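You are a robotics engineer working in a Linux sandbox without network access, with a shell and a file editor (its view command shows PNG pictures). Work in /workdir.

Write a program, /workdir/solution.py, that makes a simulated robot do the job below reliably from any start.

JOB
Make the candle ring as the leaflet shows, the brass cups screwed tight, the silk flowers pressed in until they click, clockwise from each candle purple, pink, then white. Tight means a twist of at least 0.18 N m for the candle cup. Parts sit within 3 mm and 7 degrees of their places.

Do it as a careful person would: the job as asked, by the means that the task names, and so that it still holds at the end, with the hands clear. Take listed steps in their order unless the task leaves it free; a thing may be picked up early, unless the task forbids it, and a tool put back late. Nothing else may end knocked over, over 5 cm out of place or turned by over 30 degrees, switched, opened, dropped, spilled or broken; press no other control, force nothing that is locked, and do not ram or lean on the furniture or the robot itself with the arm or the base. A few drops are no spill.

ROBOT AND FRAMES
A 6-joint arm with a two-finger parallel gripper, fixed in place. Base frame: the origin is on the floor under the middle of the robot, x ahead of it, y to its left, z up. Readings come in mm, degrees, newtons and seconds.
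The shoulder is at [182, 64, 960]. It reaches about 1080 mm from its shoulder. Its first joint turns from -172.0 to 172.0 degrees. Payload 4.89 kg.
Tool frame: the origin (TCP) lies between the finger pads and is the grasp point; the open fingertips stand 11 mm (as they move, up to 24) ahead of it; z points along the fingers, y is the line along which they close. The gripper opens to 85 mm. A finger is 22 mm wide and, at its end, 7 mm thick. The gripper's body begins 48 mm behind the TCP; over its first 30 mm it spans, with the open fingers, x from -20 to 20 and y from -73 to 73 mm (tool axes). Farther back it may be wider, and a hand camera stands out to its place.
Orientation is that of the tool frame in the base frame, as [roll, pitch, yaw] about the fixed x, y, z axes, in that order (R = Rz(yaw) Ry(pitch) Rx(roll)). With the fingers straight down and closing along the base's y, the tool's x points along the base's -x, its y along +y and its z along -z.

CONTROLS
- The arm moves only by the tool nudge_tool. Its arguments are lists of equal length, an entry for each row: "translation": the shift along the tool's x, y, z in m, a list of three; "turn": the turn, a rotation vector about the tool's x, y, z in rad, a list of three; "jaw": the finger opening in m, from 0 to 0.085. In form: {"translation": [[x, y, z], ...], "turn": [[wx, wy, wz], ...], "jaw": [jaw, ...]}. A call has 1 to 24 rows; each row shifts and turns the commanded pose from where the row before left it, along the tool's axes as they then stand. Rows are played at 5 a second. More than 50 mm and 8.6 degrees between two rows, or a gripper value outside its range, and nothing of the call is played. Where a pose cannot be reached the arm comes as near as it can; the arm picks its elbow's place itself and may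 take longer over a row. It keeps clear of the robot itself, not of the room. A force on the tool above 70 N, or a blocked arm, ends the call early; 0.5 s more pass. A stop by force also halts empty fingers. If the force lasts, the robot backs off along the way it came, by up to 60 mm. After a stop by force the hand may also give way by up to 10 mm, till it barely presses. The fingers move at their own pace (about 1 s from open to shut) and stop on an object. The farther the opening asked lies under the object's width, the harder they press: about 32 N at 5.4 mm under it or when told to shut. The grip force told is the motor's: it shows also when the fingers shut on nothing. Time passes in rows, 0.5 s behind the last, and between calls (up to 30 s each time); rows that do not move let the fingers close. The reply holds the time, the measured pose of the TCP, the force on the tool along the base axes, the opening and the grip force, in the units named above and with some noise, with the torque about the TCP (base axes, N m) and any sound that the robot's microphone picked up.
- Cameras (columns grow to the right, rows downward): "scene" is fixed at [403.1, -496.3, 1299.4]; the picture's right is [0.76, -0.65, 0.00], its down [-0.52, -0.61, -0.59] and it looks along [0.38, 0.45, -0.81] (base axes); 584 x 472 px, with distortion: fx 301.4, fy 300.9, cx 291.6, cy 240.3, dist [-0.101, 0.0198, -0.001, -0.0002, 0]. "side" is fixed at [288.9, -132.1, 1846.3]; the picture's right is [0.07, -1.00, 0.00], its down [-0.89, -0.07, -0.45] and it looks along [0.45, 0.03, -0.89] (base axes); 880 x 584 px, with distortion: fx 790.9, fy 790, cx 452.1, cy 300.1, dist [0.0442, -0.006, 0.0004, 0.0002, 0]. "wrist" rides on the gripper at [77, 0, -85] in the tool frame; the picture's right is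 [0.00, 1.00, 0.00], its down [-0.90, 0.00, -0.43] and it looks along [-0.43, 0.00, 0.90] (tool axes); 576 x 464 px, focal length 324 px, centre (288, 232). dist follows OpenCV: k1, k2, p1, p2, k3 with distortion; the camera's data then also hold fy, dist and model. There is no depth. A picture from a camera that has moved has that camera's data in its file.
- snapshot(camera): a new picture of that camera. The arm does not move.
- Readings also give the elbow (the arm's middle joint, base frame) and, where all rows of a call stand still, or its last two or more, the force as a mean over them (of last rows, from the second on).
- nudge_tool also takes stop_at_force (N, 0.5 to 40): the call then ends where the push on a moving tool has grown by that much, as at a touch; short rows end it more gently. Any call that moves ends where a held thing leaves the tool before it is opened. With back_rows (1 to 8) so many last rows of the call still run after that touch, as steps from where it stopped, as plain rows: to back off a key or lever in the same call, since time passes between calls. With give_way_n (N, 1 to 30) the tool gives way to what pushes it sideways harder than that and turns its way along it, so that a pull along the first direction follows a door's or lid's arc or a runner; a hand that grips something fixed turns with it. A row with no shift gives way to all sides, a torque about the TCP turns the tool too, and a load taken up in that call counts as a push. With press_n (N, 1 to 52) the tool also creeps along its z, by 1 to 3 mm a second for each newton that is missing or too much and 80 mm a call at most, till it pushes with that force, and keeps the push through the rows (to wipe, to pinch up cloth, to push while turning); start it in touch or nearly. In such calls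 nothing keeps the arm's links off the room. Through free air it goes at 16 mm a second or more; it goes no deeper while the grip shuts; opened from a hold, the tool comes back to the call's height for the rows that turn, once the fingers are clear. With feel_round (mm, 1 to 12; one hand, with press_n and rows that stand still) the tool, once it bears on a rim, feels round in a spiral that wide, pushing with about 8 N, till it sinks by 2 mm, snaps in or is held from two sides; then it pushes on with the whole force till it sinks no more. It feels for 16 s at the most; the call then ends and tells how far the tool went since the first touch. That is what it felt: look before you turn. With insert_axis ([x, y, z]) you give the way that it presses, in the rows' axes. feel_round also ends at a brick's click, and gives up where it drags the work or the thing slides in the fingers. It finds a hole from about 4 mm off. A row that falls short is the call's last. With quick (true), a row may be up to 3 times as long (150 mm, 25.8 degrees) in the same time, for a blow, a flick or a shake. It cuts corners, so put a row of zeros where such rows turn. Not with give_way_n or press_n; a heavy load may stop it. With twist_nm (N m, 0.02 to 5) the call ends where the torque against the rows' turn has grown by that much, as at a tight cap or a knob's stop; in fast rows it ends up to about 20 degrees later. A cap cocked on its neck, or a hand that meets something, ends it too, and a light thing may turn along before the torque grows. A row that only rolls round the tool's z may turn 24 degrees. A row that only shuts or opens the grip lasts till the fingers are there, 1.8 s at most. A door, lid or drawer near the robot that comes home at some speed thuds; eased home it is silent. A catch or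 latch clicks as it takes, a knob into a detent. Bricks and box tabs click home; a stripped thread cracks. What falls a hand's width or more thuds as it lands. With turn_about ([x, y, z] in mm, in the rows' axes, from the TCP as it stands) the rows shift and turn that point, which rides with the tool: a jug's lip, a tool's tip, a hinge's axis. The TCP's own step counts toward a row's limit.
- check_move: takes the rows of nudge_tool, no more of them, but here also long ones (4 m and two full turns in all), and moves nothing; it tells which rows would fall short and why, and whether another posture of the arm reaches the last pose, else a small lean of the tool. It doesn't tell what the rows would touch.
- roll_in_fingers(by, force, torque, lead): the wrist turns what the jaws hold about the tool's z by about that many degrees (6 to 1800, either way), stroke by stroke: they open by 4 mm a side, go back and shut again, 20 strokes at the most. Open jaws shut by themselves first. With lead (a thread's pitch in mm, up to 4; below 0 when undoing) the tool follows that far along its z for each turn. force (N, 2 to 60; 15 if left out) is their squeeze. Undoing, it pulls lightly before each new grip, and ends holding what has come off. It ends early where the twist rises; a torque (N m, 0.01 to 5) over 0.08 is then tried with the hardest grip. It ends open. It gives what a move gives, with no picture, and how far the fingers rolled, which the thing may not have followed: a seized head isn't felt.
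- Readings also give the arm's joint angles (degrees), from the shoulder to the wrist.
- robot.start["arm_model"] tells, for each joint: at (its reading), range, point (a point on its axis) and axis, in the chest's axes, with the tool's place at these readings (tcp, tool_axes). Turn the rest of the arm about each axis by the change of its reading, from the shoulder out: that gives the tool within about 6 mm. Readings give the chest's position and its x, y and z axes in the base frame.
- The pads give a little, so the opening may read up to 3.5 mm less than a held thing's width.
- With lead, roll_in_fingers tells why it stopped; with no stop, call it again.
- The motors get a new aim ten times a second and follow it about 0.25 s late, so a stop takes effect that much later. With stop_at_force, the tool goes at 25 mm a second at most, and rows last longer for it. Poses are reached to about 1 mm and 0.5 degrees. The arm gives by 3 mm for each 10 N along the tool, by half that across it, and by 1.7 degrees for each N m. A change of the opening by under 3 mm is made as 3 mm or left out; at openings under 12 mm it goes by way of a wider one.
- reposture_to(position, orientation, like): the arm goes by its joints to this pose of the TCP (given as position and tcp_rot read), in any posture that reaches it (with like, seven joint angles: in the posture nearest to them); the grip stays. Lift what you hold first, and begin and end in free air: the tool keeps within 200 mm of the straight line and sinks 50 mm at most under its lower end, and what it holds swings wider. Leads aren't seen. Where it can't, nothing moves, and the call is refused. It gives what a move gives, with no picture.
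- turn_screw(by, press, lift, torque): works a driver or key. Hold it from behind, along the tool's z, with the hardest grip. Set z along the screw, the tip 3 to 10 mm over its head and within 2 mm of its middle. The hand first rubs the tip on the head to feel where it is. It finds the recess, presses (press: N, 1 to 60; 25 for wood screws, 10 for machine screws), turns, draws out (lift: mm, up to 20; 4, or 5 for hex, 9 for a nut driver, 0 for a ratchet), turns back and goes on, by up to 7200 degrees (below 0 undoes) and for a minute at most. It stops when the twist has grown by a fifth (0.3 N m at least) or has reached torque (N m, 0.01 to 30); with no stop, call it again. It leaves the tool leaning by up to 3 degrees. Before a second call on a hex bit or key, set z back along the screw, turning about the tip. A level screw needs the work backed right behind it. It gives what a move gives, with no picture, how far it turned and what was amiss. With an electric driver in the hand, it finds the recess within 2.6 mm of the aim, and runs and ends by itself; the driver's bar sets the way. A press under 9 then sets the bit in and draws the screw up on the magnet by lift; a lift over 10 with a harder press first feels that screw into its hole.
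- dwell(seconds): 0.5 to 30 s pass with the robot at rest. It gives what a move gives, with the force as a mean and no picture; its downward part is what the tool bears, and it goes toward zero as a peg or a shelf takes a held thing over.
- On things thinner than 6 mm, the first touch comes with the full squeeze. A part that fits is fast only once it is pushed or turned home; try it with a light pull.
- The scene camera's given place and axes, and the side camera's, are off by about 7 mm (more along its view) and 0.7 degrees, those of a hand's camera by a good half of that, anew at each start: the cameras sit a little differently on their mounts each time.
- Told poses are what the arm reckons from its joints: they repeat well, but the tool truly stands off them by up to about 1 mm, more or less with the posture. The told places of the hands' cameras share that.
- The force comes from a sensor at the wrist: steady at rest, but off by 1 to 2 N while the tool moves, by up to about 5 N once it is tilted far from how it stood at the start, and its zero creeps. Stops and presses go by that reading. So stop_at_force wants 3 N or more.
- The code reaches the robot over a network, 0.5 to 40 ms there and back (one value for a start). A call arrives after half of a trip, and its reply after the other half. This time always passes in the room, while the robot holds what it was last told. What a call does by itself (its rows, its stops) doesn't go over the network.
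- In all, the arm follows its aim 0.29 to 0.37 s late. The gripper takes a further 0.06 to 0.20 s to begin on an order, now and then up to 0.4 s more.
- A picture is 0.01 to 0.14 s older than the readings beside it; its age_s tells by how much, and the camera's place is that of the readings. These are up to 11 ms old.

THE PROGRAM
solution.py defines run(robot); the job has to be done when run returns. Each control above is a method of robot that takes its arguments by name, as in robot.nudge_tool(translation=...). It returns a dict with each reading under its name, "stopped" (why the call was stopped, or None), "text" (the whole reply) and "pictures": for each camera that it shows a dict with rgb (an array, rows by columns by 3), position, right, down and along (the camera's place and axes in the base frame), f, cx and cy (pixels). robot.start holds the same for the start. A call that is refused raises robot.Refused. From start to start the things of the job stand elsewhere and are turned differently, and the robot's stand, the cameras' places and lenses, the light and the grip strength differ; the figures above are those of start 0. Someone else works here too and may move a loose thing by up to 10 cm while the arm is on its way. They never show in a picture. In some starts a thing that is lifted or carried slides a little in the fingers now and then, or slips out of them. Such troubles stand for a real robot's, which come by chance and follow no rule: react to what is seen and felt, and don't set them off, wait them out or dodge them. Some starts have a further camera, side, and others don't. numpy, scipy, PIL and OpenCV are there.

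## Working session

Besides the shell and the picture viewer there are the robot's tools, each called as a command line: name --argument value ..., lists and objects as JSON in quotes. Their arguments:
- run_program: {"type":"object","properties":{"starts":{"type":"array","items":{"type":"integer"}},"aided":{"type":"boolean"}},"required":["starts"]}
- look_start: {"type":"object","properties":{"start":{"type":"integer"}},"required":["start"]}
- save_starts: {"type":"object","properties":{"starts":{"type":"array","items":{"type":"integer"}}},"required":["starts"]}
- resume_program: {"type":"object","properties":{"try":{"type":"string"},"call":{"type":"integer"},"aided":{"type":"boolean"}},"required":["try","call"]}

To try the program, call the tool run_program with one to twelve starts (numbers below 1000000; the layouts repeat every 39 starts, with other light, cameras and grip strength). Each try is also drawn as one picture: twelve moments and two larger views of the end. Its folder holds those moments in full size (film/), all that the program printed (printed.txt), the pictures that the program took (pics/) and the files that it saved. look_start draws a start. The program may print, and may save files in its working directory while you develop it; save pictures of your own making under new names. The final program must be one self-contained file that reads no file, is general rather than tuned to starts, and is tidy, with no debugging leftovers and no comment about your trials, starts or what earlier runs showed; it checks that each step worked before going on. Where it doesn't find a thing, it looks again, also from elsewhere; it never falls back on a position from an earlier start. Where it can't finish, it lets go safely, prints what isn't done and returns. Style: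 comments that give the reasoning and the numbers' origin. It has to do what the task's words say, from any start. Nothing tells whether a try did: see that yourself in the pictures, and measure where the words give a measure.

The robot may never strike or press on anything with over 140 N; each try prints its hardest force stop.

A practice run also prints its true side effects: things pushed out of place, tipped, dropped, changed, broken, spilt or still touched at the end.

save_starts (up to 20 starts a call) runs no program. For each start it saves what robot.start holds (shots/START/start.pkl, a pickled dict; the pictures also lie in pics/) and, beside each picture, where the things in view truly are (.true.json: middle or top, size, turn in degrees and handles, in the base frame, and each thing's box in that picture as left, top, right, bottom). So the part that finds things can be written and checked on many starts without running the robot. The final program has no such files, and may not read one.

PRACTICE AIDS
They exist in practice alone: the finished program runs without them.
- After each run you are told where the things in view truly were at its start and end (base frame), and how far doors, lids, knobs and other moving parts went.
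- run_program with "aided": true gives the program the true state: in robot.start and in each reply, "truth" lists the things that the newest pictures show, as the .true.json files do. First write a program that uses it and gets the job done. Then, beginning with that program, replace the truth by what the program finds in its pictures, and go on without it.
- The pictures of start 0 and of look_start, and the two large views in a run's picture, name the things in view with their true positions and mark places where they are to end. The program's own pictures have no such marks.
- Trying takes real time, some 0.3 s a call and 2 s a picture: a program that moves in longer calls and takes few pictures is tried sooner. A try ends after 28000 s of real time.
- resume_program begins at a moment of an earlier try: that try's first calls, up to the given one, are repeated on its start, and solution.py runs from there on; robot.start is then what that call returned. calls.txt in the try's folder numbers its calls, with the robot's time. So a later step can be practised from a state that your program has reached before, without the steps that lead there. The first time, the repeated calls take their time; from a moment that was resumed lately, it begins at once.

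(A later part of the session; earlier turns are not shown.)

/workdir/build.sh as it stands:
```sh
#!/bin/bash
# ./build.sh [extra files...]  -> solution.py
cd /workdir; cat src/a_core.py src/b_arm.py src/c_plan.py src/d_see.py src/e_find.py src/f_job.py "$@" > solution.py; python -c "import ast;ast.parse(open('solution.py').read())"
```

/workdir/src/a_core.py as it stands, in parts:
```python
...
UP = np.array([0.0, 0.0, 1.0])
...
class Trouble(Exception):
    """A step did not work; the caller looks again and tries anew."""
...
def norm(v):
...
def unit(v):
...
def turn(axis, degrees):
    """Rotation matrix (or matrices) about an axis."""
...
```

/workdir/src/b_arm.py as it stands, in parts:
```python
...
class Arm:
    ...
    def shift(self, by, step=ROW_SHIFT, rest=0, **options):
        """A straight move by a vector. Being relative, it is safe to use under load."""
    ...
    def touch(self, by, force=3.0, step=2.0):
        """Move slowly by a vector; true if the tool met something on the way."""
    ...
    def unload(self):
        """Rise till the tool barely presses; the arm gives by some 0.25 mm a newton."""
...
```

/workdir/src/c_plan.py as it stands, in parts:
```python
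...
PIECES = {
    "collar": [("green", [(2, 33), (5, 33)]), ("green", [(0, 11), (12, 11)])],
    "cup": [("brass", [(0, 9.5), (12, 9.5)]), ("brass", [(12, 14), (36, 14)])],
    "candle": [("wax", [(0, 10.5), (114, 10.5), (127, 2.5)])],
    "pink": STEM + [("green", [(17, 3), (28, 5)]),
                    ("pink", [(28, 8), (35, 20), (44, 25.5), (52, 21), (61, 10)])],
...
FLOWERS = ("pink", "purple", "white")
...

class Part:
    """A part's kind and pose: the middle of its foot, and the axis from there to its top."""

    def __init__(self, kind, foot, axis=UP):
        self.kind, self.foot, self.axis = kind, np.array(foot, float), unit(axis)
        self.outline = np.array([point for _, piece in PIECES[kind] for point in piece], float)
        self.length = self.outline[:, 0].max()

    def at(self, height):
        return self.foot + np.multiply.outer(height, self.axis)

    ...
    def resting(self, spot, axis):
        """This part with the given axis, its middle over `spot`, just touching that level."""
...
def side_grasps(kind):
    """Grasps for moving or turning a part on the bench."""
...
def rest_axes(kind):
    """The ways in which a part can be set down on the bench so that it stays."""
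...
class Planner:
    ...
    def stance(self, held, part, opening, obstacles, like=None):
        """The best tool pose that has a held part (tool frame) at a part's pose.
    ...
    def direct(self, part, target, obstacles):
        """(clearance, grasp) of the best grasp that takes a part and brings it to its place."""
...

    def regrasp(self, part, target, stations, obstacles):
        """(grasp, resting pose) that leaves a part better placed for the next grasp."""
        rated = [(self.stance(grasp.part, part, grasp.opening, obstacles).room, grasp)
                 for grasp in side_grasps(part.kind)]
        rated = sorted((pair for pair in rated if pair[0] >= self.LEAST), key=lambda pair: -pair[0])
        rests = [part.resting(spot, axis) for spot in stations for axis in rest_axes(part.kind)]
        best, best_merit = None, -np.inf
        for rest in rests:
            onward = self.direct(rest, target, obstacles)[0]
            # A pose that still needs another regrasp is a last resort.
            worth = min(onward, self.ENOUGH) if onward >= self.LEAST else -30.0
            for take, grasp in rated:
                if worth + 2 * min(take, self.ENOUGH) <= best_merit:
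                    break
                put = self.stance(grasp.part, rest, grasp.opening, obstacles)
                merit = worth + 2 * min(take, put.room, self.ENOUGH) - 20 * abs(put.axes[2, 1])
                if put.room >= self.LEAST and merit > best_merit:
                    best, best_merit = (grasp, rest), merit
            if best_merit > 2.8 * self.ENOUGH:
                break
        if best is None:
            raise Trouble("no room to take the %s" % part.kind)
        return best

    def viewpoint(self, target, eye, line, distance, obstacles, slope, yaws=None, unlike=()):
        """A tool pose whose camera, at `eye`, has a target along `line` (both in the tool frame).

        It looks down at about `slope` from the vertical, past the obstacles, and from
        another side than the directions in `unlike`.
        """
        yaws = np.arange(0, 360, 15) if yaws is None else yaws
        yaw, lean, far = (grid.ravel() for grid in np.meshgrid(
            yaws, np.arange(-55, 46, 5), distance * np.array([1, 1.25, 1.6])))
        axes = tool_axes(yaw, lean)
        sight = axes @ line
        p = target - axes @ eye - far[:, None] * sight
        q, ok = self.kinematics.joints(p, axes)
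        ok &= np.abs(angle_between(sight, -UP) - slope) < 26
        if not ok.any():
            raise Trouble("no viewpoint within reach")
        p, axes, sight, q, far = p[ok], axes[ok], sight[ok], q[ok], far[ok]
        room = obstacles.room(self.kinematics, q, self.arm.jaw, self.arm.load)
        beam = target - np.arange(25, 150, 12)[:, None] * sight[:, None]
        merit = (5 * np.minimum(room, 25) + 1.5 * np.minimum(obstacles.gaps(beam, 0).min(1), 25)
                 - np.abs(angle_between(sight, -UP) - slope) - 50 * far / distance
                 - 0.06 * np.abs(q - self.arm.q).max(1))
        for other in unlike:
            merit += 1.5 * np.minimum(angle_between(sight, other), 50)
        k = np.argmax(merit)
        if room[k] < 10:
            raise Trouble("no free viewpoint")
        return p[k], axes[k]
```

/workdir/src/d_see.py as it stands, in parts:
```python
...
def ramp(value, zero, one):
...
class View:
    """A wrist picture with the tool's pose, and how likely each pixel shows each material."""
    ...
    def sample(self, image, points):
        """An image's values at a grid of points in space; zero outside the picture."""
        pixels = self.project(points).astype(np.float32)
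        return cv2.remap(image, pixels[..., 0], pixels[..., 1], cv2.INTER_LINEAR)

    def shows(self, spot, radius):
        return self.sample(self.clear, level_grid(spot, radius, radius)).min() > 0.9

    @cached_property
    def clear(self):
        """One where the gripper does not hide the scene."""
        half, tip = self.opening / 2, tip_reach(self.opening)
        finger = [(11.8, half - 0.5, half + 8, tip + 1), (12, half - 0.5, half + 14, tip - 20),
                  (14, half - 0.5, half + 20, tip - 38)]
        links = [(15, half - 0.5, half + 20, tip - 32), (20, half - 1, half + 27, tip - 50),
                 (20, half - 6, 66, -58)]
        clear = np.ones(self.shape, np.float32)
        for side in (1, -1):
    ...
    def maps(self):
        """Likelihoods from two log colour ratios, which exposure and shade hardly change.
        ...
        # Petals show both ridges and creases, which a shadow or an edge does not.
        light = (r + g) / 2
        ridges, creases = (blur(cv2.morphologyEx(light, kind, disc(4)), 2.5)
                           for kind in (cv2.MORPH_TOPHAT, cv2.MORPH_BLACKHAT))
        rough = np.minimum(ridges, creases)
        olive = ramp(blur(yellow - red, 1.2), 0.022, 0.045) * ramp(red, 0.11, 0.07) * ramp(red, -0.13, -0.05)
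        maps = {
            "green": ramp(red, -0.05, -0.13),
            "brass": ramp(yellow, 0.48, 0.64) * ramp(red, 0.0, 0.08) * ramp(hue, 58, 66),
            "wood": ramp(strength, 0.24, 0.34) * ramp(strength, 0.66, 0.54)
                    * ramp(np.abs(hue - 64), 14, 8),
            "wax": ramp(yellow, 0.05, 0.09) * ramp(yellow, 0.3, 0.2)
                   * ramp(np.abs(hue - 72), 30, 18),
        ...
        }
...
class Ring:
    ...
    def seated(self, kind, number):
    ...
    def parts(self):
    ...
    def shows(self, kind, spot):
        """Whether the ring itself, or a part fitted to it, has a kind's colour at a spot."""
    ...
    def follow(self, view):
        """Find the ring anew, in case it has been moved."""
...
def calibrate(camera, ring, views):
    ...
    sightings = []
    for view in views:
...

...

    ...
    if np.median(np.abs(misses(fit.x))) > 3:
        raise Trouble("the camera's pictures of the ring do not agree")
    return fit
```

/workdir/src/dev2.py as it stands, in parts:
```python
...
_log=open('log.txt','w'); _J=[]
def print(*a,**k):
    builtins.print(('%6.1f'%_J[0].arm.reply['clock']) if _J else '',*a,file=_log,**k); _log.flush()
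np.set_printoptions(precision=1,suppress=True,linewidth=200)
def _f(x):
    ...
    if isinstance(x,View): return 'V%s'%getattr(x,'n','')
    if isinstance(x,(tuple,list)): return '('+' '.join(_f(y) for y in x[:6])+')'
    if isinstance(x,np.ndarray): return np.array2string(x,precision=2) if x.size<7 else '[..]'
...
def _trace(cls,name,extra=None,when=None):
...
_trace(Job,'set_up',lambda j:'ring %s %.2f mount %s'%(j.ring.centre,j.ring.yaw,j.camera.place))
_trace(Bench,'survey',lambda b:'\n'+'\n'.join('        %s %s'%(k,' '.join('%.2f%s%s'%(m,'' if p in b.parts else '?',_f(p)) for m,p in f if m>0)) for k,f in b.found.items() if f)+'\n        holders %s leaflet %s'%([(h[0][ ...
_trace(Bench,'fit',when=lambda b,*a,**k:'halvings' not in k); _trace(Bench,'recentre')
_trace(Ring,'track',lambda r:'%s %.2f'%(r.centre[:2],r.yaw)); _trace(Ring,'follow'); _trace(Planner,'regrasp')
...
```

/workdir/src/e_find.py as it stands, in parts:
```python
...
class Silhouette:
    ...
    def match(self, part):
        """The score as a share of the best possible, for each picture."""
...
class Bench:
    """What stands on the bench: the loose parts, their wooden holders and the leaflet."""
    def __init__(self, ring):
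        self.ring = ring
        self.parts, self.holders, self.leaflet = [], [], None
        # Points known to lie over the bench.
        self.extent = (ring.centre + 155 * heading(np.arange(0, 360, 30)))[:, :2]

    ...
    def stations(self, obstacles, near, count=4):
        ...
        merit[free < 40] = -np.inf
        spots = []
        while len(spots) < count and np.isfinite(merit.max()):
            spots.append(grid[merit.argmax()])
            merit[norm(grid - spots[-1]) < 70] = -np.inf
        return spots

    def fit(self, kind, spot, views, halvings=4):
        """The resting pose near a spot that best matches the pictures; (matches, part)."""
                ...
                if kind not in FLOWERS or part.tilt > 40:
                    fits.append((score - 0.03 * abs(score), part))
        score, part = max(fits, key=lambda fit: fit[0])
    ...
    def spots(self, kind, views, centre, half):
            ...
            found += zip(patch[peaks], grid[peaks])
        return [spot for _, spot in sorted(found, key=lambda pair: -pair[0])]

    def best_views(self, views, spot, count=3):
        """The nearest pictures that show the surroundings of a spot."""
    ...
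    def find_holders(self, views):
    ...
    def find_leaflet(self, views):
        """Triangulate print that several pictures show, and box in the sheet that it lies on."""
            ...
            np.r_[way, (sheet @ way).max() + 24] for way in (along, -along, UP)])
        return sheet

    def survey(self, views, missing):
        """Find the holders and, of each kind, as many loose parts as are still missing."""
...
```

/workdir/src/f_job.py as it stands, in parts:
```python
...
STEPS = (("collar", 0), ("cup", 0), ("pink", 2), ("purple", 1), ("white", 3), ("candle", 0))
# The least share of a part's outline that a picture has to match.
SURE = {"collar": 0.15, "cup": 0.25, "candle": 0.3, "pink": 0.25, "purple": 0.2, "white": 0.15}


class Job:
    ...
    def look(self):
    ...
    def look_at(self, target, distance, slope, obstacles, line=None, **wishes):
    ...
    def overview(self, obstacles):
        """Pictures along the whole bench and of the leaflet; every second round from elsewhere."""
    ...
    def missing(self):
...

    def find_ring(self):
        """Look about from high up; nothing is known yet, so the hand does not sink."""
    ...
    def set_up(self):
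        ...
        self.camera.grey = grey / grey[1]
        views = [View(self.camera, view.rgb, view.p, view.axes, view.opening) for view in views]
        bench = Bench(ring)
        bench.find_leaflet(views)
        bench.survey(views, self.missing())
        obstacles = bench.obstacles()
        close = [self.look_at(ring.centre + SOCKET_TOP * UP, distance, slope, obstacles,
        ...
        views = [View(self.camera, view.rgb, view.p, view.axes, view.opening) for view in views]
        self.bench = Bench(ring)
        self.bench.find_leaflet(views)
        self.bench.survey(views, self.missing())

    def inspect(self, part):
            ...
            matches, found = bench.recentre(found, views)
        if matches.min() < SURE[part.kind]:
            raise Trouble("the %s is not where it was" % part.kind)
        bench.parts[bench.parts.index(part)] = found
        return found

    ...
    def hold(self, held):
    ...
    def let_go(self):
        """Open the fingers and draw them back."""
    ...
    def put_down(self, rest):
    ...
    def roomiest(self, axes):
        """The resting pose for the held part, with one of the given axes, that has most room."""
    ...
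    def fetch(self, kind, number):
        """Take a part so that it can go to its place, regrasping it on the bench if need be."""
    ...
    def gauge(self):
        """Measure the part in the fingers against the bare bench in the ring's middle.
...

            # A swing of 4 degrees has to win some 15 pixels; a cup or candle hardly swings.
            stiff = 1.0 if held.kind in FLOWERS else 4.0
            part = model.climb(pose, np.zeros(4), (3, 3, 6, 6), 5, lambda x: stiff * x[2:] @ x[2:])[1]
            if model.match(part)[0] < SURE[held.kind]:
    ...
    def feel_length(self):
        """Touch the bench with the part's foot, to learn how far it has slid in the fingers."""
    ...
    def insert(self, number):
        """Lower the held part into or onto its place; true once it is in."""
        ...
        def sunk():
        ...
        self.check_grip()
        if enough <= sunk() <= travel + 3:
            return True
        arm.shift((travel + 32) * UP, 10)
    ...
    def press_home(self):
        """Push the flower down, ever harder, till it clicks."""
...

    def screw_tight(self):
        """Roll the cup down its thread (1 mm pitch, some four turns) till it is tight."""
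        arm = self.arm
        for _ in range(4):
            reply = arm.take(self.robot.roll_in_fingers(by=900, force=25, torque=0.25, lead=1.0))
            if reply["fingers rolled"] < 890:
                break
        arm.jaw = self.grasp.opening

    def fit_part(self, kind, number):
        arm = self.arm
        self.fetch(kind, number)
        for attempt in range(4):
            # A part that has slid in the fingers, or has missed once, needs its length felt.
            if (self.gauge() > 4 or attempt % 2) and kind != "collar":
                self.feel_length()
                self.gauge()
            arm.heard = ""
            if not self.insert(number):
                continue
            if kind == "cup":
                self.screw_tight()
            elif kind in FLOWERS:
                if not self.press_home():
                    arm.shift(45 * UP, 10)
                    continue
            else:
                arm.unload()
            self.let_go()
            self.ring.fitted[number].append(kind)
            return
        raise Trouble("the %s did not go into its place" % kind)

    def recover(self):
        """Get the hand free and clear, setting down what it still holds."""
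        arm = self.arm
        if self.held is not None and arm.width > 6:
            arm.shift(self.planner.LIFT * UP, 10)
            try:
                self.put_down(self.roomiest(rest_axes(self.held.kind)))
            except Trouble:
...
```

View /workdir/v/a.png

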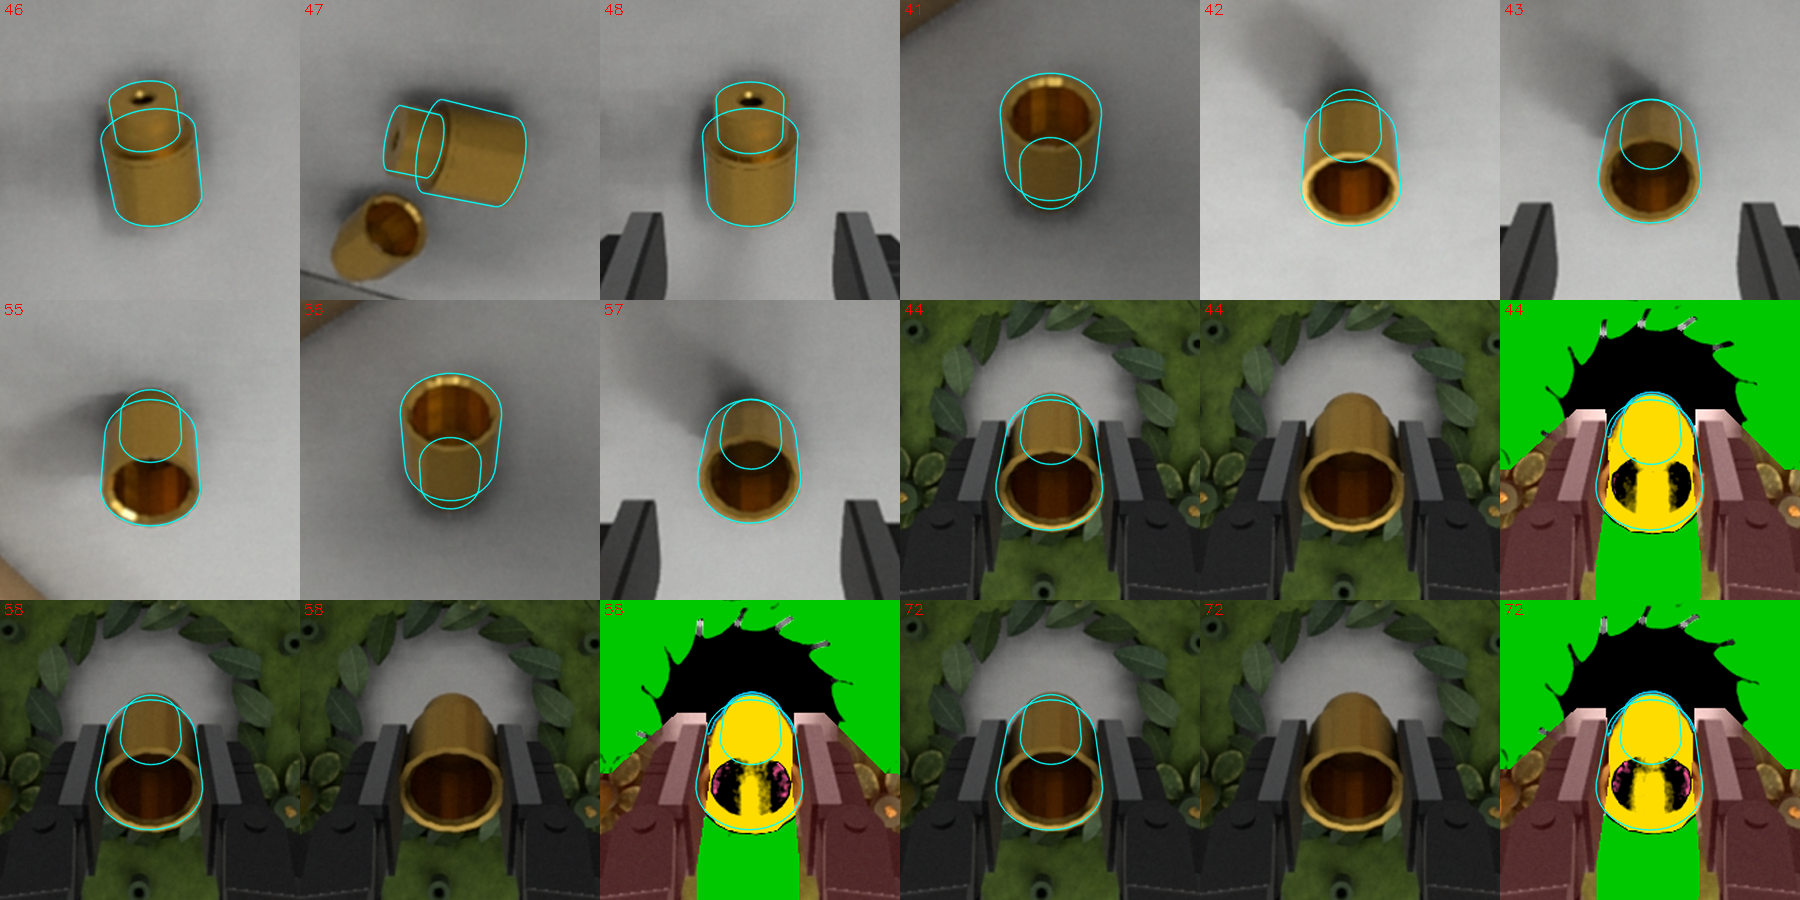

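```bash
cd /workdir; python - <<'EOF'
def sub(f,a,b,n=1):
    s=open(f).read(); assert s.count(a)>=1,(f,a); open(f,'w').write(s.replace(a,b))
P,S,E,J='src/c_plan.py','src/d_see.py','src/e_find.py','src/f_job.py'
sub(P,'[("brass", [(0, 9.5), (12, 9.5)]), ("brass", [(12, 14), (36, 14)])]','[("brass", [(0, 10), (12, 10)]), ("brass", [(12, 12.5), (14, 14), (36, 14)])]')
sub(S,'ramp(hue, 58, 66)','ramp(hue + 25 * yellow, 66, 74)')
s=open(P).read()
a=s.index('    def regrasp('); b=s.index('    def viewpoint(')
s=s[:a]+'''    def regrasp(self, part, target, stations, obstacles):
        """(grasp, resting pose) from which a part can go to its place, or else gets nearer to that."""
        grasps = side_grasps(part.kind)
        rests = [part.resting(spot, axis) for spot in stations for axis in rest_axes(part.kind)]

        def room(grasp, pose):
            return self.stance(grasp.part, pose, grasp.opening, obstacles).room

        def usable(pairs):
            return sorted((pair for pair in pairs if pair[0] >= self.LEAST), key=lambda pair: -pair[0])

        def best_move(takes, goals):
            best, best_merit = None, -np.inf
            for onward, rest in goals:
                for take, grasp in takes:
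                    if min(onward, self.ENOUGH) + 2 * min(take, self.ENOUGH) <= best_merit + 1:
                        break
                    put = self.stance(grasp.part, rest, grasp.opening, obstacles)
                    merit = (min(onward, self.ENOUGH) + 2 * min(take, put.room, self.ENOUGH)
                             - 20 * abs(put.axes[2, 1]))
                    if put.room >= self.LEAST and merit > best_merit:
                        best, best_merit = (grasp, rest), merit
            return best

        takes = usable((room(grasp, part), grasp) for grasp in grasps)
        goals = usable((self.direct(rest, target, obstacles)[0], rest) for rest in rests)
        move = best_move(takes, goals)
        if move is None and goals:
            # Two moves: first to a pose from which one more leads to one of the best goals.
            seconds = usable((max(room(grasp, rest) for _, rest in goals[:6]), grasp) for grasp in grasps)
            move = best_move(takes, usable(
                (max([min(put, room(grasp, rest)) for put, grasp in seconds], default=0), rest)
                for rest in rests))
        if move is None:
            raise Trouble("no room to take the %s" % part.kind)
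        return move

'''+s[b:]
open(P,'w').write(s)

sub(E,'''                    fits.append((score - 0.03 * abs(score), part))''','''                    # Seen from its head, a lying flower is much like a standing one.
                    fits.append((score - (0.07 if kind in FLOWERS else 0.02) * abs(score), part))''')
sub(E,'''        return [spot for _, spot in sorted(found, key=lambda pair: -pair[0])]
''','''        spots = []
        for _, spot in sorted(found, key=lambda pair: -pair[0]):
            if all(norm((spot - other)[:2]) > 20 for other in spots):
                spots.append(spot)
        return spots
''')
s=open(E).read()
a=s.index('    def survey(')
s=s[:a]+'''    def may_lie_at(self, kind, spot):
        """False for spots in or behind the leaflet, and where the ring has the kind's colour."""
        if self.leaflet is not None and np.max(self.leaflet[:, :3] @ spot - self.leaflet[:, 3]) < 8:
            return False
        return not self.ring.shows(kind, spot)

    def survey(self, views, missing):
        """Find the holders and as many loose parts as are still missing; true if all were found."""
        self.find_holders(views)
        found = []
        for kind, count in missing.items():
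            # Beyond this the arm does not reach.
            spots = self.spots(kind, views, self.ring.centre + [30, 0, 0], (310, 660)) if count else []
            for spot in [spot for spot in spots if self.may_lie_at(kind, spot)][:count + 4]:
                chosen = self.best_views(views, spot)
                if chosen:
                    matches, part = self.fit(kind, spot, chosen, halvings=2)
                    doubts = sum(norm(part.middle - dud) < 25 for dud in self.duds)
                    if matches.mean() > SURE[kind] and self.may_lie_at(kind, part.middle):
                        found.append((matches.mean() - 0.15 * doubts, part))
        self.parts, wanted = [], dict(missing)
        for _, part in sorted(found, key=lambda pair: -pair[0]):
            if wanted[part.kind] and all(norm(part.middle - other.middle) > 24 for other in self.parts):
                self.parts.append(part)
                wanted[part.kind] -= 1
        corners = [centre + turn(UP, yaw) @ [sx * half[0], sy * half[1], 0]
                   for centre, yaw, half, _ in self.holders for sx in (1, -1) for sy in (1, -1)]
        self.extent = np.vstack([self.extent] + [spot[:2] for spot in corners]
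                                + [part.middle[:2] for part in self.parts])
        return not any(wanted.values()) and len(self.holders) >= 2 and self.leaflet is not None
'''
s=s.replace('''        self.parts, self.holders, self.leaflet = [], [], None
''','''        self.parts, self.holders, self.leaflet = [], [], None
        self.duds = []    # spots where a closer look did not bear out a find
''').replace("        return sheet\n","")
open(E,'w').write(s)
sub(S,'''do not agree")
    return fit
''','''do not agree")
''')
sub(J,'''# The least share of a part's outline that a picture has to match.
SURE = {"collar": 0.15, "cup": 0.25, "candle": 0.3, "pink": 0.25, "purple": 0.2, "white": 0.15}
''','')
sub(P,'''

class Part:''','''
# The least share of a part's outline that a picture has to match: under half of the usual.
SURE = {"collar": 0.15, "cup": 0.25, "candle": 0.25, "pink": 0.25, "purple": 0.25, "white": 0.25}


class Part:''')

s=open(J).read()
a=s.index('    def survey('); b=s.index('    def find_ring(')
s=s[:a]+'''    def chart(self, views):
        """Map the bench from an overview, adding one from elsewhere if something is not found."""
        self.bench.find_leaflet(views)
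        if not self.bench.survey(views, self.missing()):
            views = views + self.overview(self.bench.obstacles())
            self.bench.find_leaflet(views)
            self.bench.survey(views, self.missing())

    def survey(self):
        views = self.overview(self.bench.obstacles())
        self.ring.follow(views[2])
        self.chart(views)

'''+s[b:]
s=s.replace('''        views = [View(self.camera, view.rgb, view.p, view.axes, view.opening) for view in views]
        self.bench = Bench(ring)
        self.bench.find_leaflet(views)
        self.bench.survey(views, self.missing())
''','''        self.bench = Bench(ring)
        self.chart(views)
''')
s=s.replace('''        if matches.min() < SURE[part.kind]:
            raise Trouble("the %s is not where it was" % part.kind)
        bench.parts[''','''        if matches.min() < SURE[part.kind]:
            bench.duds.append(part.middle)
            raise Trouble("the %s is not where it was" % part.kind)
        bench.parts[''')
s=s.replace('''            # A swing of 4 degrees has to win some 15 pixels; a cup or candle hardly swings.
            stiff = 1.0 if held.kind in FLOWERS else 4.0
''','''            # A swing of 4 degrees has to win some 15 pixels; a cup or candle hardly swings.
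            stiff = 1.0 if held.kind in FLOWERS else 12.0
''')
s=s.replace('''        if enough <= sunk() <= travel + 3:
''','''        if enough <= sunk() <= (6.5 if kind == "cup" else travel + 3):
''')
a=s.index('    def screw_tight(')
s=s[:a]+'''    def screw_tight(self):
        """Roll the cup down its thread (1 mm pitch, some four turns) till it is tight."""
        arm = self.arm
        self.hold(None)
        arm.jaw = self.grasp.opening
        for _ in range(5):
            # 0.25 N m leaves a margin over the 0.18 asked for.
            reply = arm.take(self.robot.roll_in_fingers(by=900, force=25, torque=0.25, lead=1.0))
            if "rose to the torque" in (reply["stopped"] or ""):
                return
        self.let_go()
        raise Trouble("the cup did not get tight")

    def in_place(self, steps):
        """Those of some fitted parts that a picture shows at their places, from one side or another."""
        obstacles, seen, sides = self.bench.obstacles(), set(), []
        for attempt in range(4):
            doubtful = [self.ring.seated(*step) for step in steps if step not in seen]
            if not doubtful:
                break
            if attempt:
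                middle = np.mean([part.middle for part in doubtful], 0)
                view = self.look_at(middle, 330, 25, obstacles, unlike=sides)
                sides.append(unit(middle - view.eye))
            else:
                view = self.look()
            seen.update(step for step in steps if view.shows_part(self.ring.seated(*step)))
        return seen

    def fit_part(self, kind, number):
        arm = self.arm
        self.fetch(kind, number)
        for attempt in range(4):
            # A part that has slid in the fingers, or has missed once, needs its length felt.
            if (self.gauge() > 4 or attempt % 2) and kind != "collar":
                self.feel_length()
                self.gauge()
            arm.heard = ""
            if not self.insert(number):
                continue
            if kind == "cup":
                self.screw_tight()
            elif kind in FLOWERS:
                if not self.press_home():
                    arm.shift(45 * UP, 10)
                    continue
            else:
                arm.touch(-6 * UP, 8, 1.0)
                arm.unload()
            self.let_go()
            self.ring.fitted[number].append(kind)
            # A collar, green on green, was felt to go down its stud.
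            if kind != "collar" and not self.in_place([(kind, number)]):
                self.ring.fitted[number].remove(kind)
                raise Trouble("the %s did not stay in its place" % kind)
            return
        raise Trouble("the %s did not go into its place" % kind)

    def recover(self):
        """Get the hand free and clear, setting down what it still holds."""
        arm = self.arm
        if self.held is not None and arm.width > 6:
            arm.shift(self.planner.LIFT * UP, 10)
            try:
                self.put_down(self.roomiest(rest_axes(self.held.kind)))
            except Trouble:
                self.let_go()
        else:
            self.hold(None)
            arm.shift(-30 * arm.axes[:, 2] + 15 * UP, 10)

    def persist(self, step, tries, prepare=None):
        """Do a step, getting clear and preparing anew each time that it fails."""
        for attempt in range(tries):
            try:
                if attempt and prepare:
                    prepare()
                return step()
            except (Trouble, self.robot.Refused) as trouble:
                print("Looking again: %s." % trouble)
                self.recover()
        raise Trouble("a step failed %d times" % tries)

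    def work(self):
        self.persist(self.set_up, 3)
        for _ in range(3):
            while self.todo:
                self.persist(lambda: self.fit_part(*self.todo[0]), 7, self.survey)
                self.todo.pop(0)
            # What is not screwed or clicked in could have been knocked out since.
            candles = [("candle", stud) for stud in (0, 4, 8)]
            self.todo = sorted(set(candles) - self.persist(lambda: self.in_place(candles), 2))
            if not self.todo:
                return
            for kind, number in self.todo:
                self.ring.fitted[number].remove(kind)


def run(robot):
    job = Job(robot)
    try:
        job.work()
    except (Trouble, robot.Refused) as trouble:
        print("Stopped: %s." % trouble)
    job.arm.shift(60 * UP)
    if job.todo:
        print("Not fitted: " + ", ".join("%s at place %d" % step for step in job.todo))
    else:
        print("The candle ring is complete.")
'''
open(J,'w').write(s)
sub(S,'''    @cached_property
    def clear(self):''','''    def shows_part(self, part):
        """Whether a part's main colour lies all along where its axis should be."""
        material, piece = PIECES[part.kind][-1]
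        points = part.at(np.linspace(piece[0][0] + 8, part.length - 5, 12))[None]
        return self.sample(self.maps[material], points).mean() > 0.6

    @cached_property
    def clear(self):''')
D='src/dev2.py'
s=open(D).read()
a=s.index("_trace(Bench,'survey'"); b=s.index("_trace(Bench,'fit'")
s=s[:a]+'''_fit=Bench.fit
def _fit2(self,*a,**k):
    m,p=_fit(self,*a,**k); p.m=m.mean(); return m,p
Bench.fit=_fit2
_trace(Bench,'survey',lambda b:'V%d '%_n[0]+' '.join('%.2f%s'%(p.m,_f(p)) for p in sorted(b.parts,key=lambda p:p.kind))+' holders %s leaflet %s'%([(h[0][:2].round().tolist(),(2*h[2]).round().tolist()) for h in b.holders],b.leaflet is not None),when=lambda b,*a:b is _J[0].bench)
_trace(Job,'in_place',lambda j:'V%d'%_n[0])
'''+s[b:]
s=s.replace("if isinstance(x,(tuple,list)): return '('+' '.join(_f(y) for y in x[:6])+')'","if isinstance(x,(tuple,list,set)): return '('+' '.join(_f(y) for y in list(x)[:6])+')'")
s=s.replace("def print(*a,**k):\n","def print(*a,**k):\n    if a and isinstance(a[0],str) and a[0].startswith(('Looking','Stopped','Not fitted','The candle')): builtins.print(*a)\n")
open(D,'w').write(s)
EOF
./build.sh src/dev2.py
```

```text
(no output)
```

run_program --starts '[0,2]'

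```text
start 0: the program crashed; ended at 230 s after 133 calls; force stops 0; side effects: cr cup2 is still touched; picture: runs/013_start0/film.png
truly, at the start (base frame, mm): moss ring middle [755.0, -55.0, 761.0], turned 87.0 degrees; leaf collar middle [616.0, 171.0, 746.0], turned 169.0 degrees; dinner candle middle [793.0, 340.0, 811.0], turned -90.0 degrees; leaf collar middle [884.0, 347.0, 746.0], turned -77.0 degrees; dinner candle middle [793.0, 260.0, 811.0], turned -90.0 degrees; leaf collar middle [652.0, 323.0, 746.0], turned 60.0 degrees; dinner candle middle [793.0, 180.0, 811.0], turned -90.0 degrees; candle cup middle [990.0, 226.0, 754.0], turned -76.0 degrees; candle cup middle [963.0, 295.0, 754.0], turned -157.0 degrees; candle cup middle [707.0, 212.0, 754.0], turned 4.0 degrees; silk chrysanthemum middle [622.0, -272.0, 767.0], turned -90.0 degrees; silk chrysanthemum middle [704.0, -354.0, 767.0], turned -90.0 degrees; silk chrysanthemum middle [786.0, -436.0, 767.0], turned -90.0 degrees; silk rose middle [585.0, -402.0, 771.0], turned -72.0 degrees; silk rose middle [773.0, -541.0, 771.0], turned -58.0 degrees; silk rose middle [914.0, -323.0, 771.0], turned 151.0 degrees
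truly, at the end (base frame, mm): moss ring middle [755.0, -55.0, 761.0], turned 87.0 degrees; leaf collar middle [820.0, 42.0, 768.0], turned 139.0 degrees; dinner candle middle [793.0, 340.0, 811.0], turned -90.0 degrees; leaf collar middle [642.0, -49.0, 768.0], turned -85.0 degrees; dinner candle middle [793.0, 260.0, 811.0], turned -90.0 degrees; leaf collar middle [809.0, -157.0, 768.0], turned -22.0 degrees; dinner candle middle [793.0, 180.0, 811.0], turned -90.0 degrees; candle cup middle [990.0, 226.0, 754.0], turned -76.0 degrees; candle cup middle [963.0, 295.0, 754.0], turned -157.0 degrees; candle cup middle [750.0, -51.0, 945.0], turned 72.0 degrees; silk chrysanthemum middle [622.0, -272.0, 767.0], turned -90.0 degrees; silk chrysanthemum middle [704.0, -354.0, 767.0], turned -90.0 degrees; silk chrysanthemum middle [786.0, -436.0, 767.0], turned -90.0 degrees; silk rose middle [585.0, -402.0, 771.0], turned -72.0 degrees; silk rose middle [773.0, -541.0, 771.0], turned -58.0 degrees; silk rose middle [914.0, -323.0, 771.0], turned 151.0 degrees
Traceback (most recent call last):
  File "solution.py", line 1752, in run
    job.work()
    ~~~~~~~~^^
  File "solution.py", line 1738, in work
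    self.persist(lambda: self.fit_part(*self.todo[0]), 7, self.survey)
    ~~~~~~~~~~~~^^^^^^^^^^^^^^^^^^^^^^^^^^^^^^^^^^^^^^^^^^^^^^^^^^^^^^
  File "solution.py", line 1728, in persist
    return step()
  File "solution.py", line 1738, in <lambda>
    self.persist(lambda: self.fit_part(*self.todo[0]), 7, self.survey)
                         ~~~~~~~~~~~~~^^^^^^^^^^^^^^^
  File "solution.py", line 1782, in new
    try: r=old(self,*a,**k)
           ~~~^^^^^^^^^^^^^
  File "solution.py", line 1685, in fit_part
    if (self.gauge() > 4 or attempt % 2) and kind != "collar":
        ~~~~~~~~~~^^
  File "solution.py", line 1782, in new
    try: r=old(self,*a,**k)
           ~~~^^^^^^^^^^^^^
  File "solution.py", line 1574, in gauge
    if ring.track(view, 0) is None:
       ~~~~~~~~~~^^^^^^^^^
  File "solution.py", line 1782, in new
    try: r=old(self,*a,**k)
           ~~~^^^^^^^^^^^^^
  File "solution.py", line 951, in track
    marks = self.dots(view, 5.0)
  File "solution.py", line 934, in dots
    found = {k: dark_dot(view, self.place(k, self.DOT), within) for k in self.open_sockets()}
                ~~~~~~~~^^^^^^^^^^^^^^^^^^^^^^^^^^^^^^^^^^^^^^^
  File "solution.py", line 827, in dark_dot
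    if depth[peak] < 0.1 or round_it.max() > depth[peak] or round_it.min() <= 0:
                            ~~~~~~~~~~~~^^
ValueError: zero-size array to reduction operation maximum which has no identity

start 2: the program ran to its end; ended at 2140 s after 1043 calls; force stops 0; side effects: none; picture: runs/013_start2/film.png
truly, at the start (base frame, mm): moss ring middle [594.0, -99.0, 761.0], turned -89.0 degrees; leaf collar middle [581.0, 402.0, 746.0], turned -173.0 degrees; dinner candle middle [633.0, 282.0, 811.0], turned -88.0 degrees; leaf collar middle [726.0, 205.0, 746.0], turned -3.0 degrees; dinner candle middle [636.0, 202.0, 811.0], turned -88.0 degrees; leaf collar middle [489.0, 248.0, 746.0], turned -2.0 degrees; dinner candle middle [639.0, 122.0, 811.0], turned -88.0 degrees; candle cup middle [693.0, 415.0, 754.0], turned -100.0 degrees; candle cup middle [529.0, 175.0, 754.0], turned -3.0 degrees; candle cup middle [493.0, 345.0, 754.0], turned -28.0 degrees; silk chrysanthemum middle [458.0, -322.0, 767.0], turned -88.0 degrees; silk chrysanthemum middle [469.0, -604.0, 761.0], turned 39.0 degrees; silk chrysanthemum middle [579.0, -612.0, 761.0], turned -103.0 degrees; silk rose middle [461.0, -405.0, 777.0], turned -88.0 degrees; silk rose middle [694.0, -565.0, 771.0], turned -119.0 degrees; silk rose middle [750.0, -374.0, 771.0], turned 124.0 degrees
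truly, at the end (base frame, mm): moss ring middle [592.0, -99.0, 761.0], turned -89.0 degrees; leaf collar middle [534.0, -199.0, 768.0], turned 92.0 degrees; dinner candle middle [562.0, -32.0, 783.0], turned 173.0 degrees; leaf collar middle [532.0, 0.0, 768.0], turned -41.0 degrees; dinner candle middle [570.0, -176.0, 790.0], turned -156.0 degrees; leaf collar middle [705.0, -98.0, 768.0], turned -33.0 degrees; dinner candle middle [706.0, -98.0, 851.0], turned -115.0 degrees; candle cup middle [532.0, 0.0, 792.0], turned -25.0 degrees; candle cup middle [706.0, -98.0, 792.0], turned -64.0 degrees; candle cup middle [534.0, -199.0, 792.0], turned -112.0 degrees; silk chrysanthemum middle [589.0, 16.0, 785.0], turned -17.0 degrees; silk chrysanthemum middle [691.0, -155.0, 785.0], turned -73.0 degrees; silk chrysanthemum middle [492.0, -157.0, 785.0], turned -33.0 degrees; silk rose middle [650.0, -197.0, 795.0], turned 25.0 degrees; silk rose middle [477.0, -101.0, 795.0], turned -64.0 degrees; silk rose middle [646.0, 2.0, 795.0], turned 92.0 degrees
Looking again: the part slipped out.
Looking again: 40.1 is not a number from 0.5 to 40.
Looking again: the purple is not in the fingers as meant.
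Looking again: the purple did not go into its place.
Looking again: the ring is not in sight.
Looking again: the ring is not in sight.
Looking again: the ring is not in sight.
Looking again: the candle is not where it was.
Looking again: the candle is not where it was.
Looking again: the candle is not where it was.
Looking again: the ring is not in sight.
Stopped: a step failed 7 times.
Not fitted: candle at place 4, candle at place 8
```

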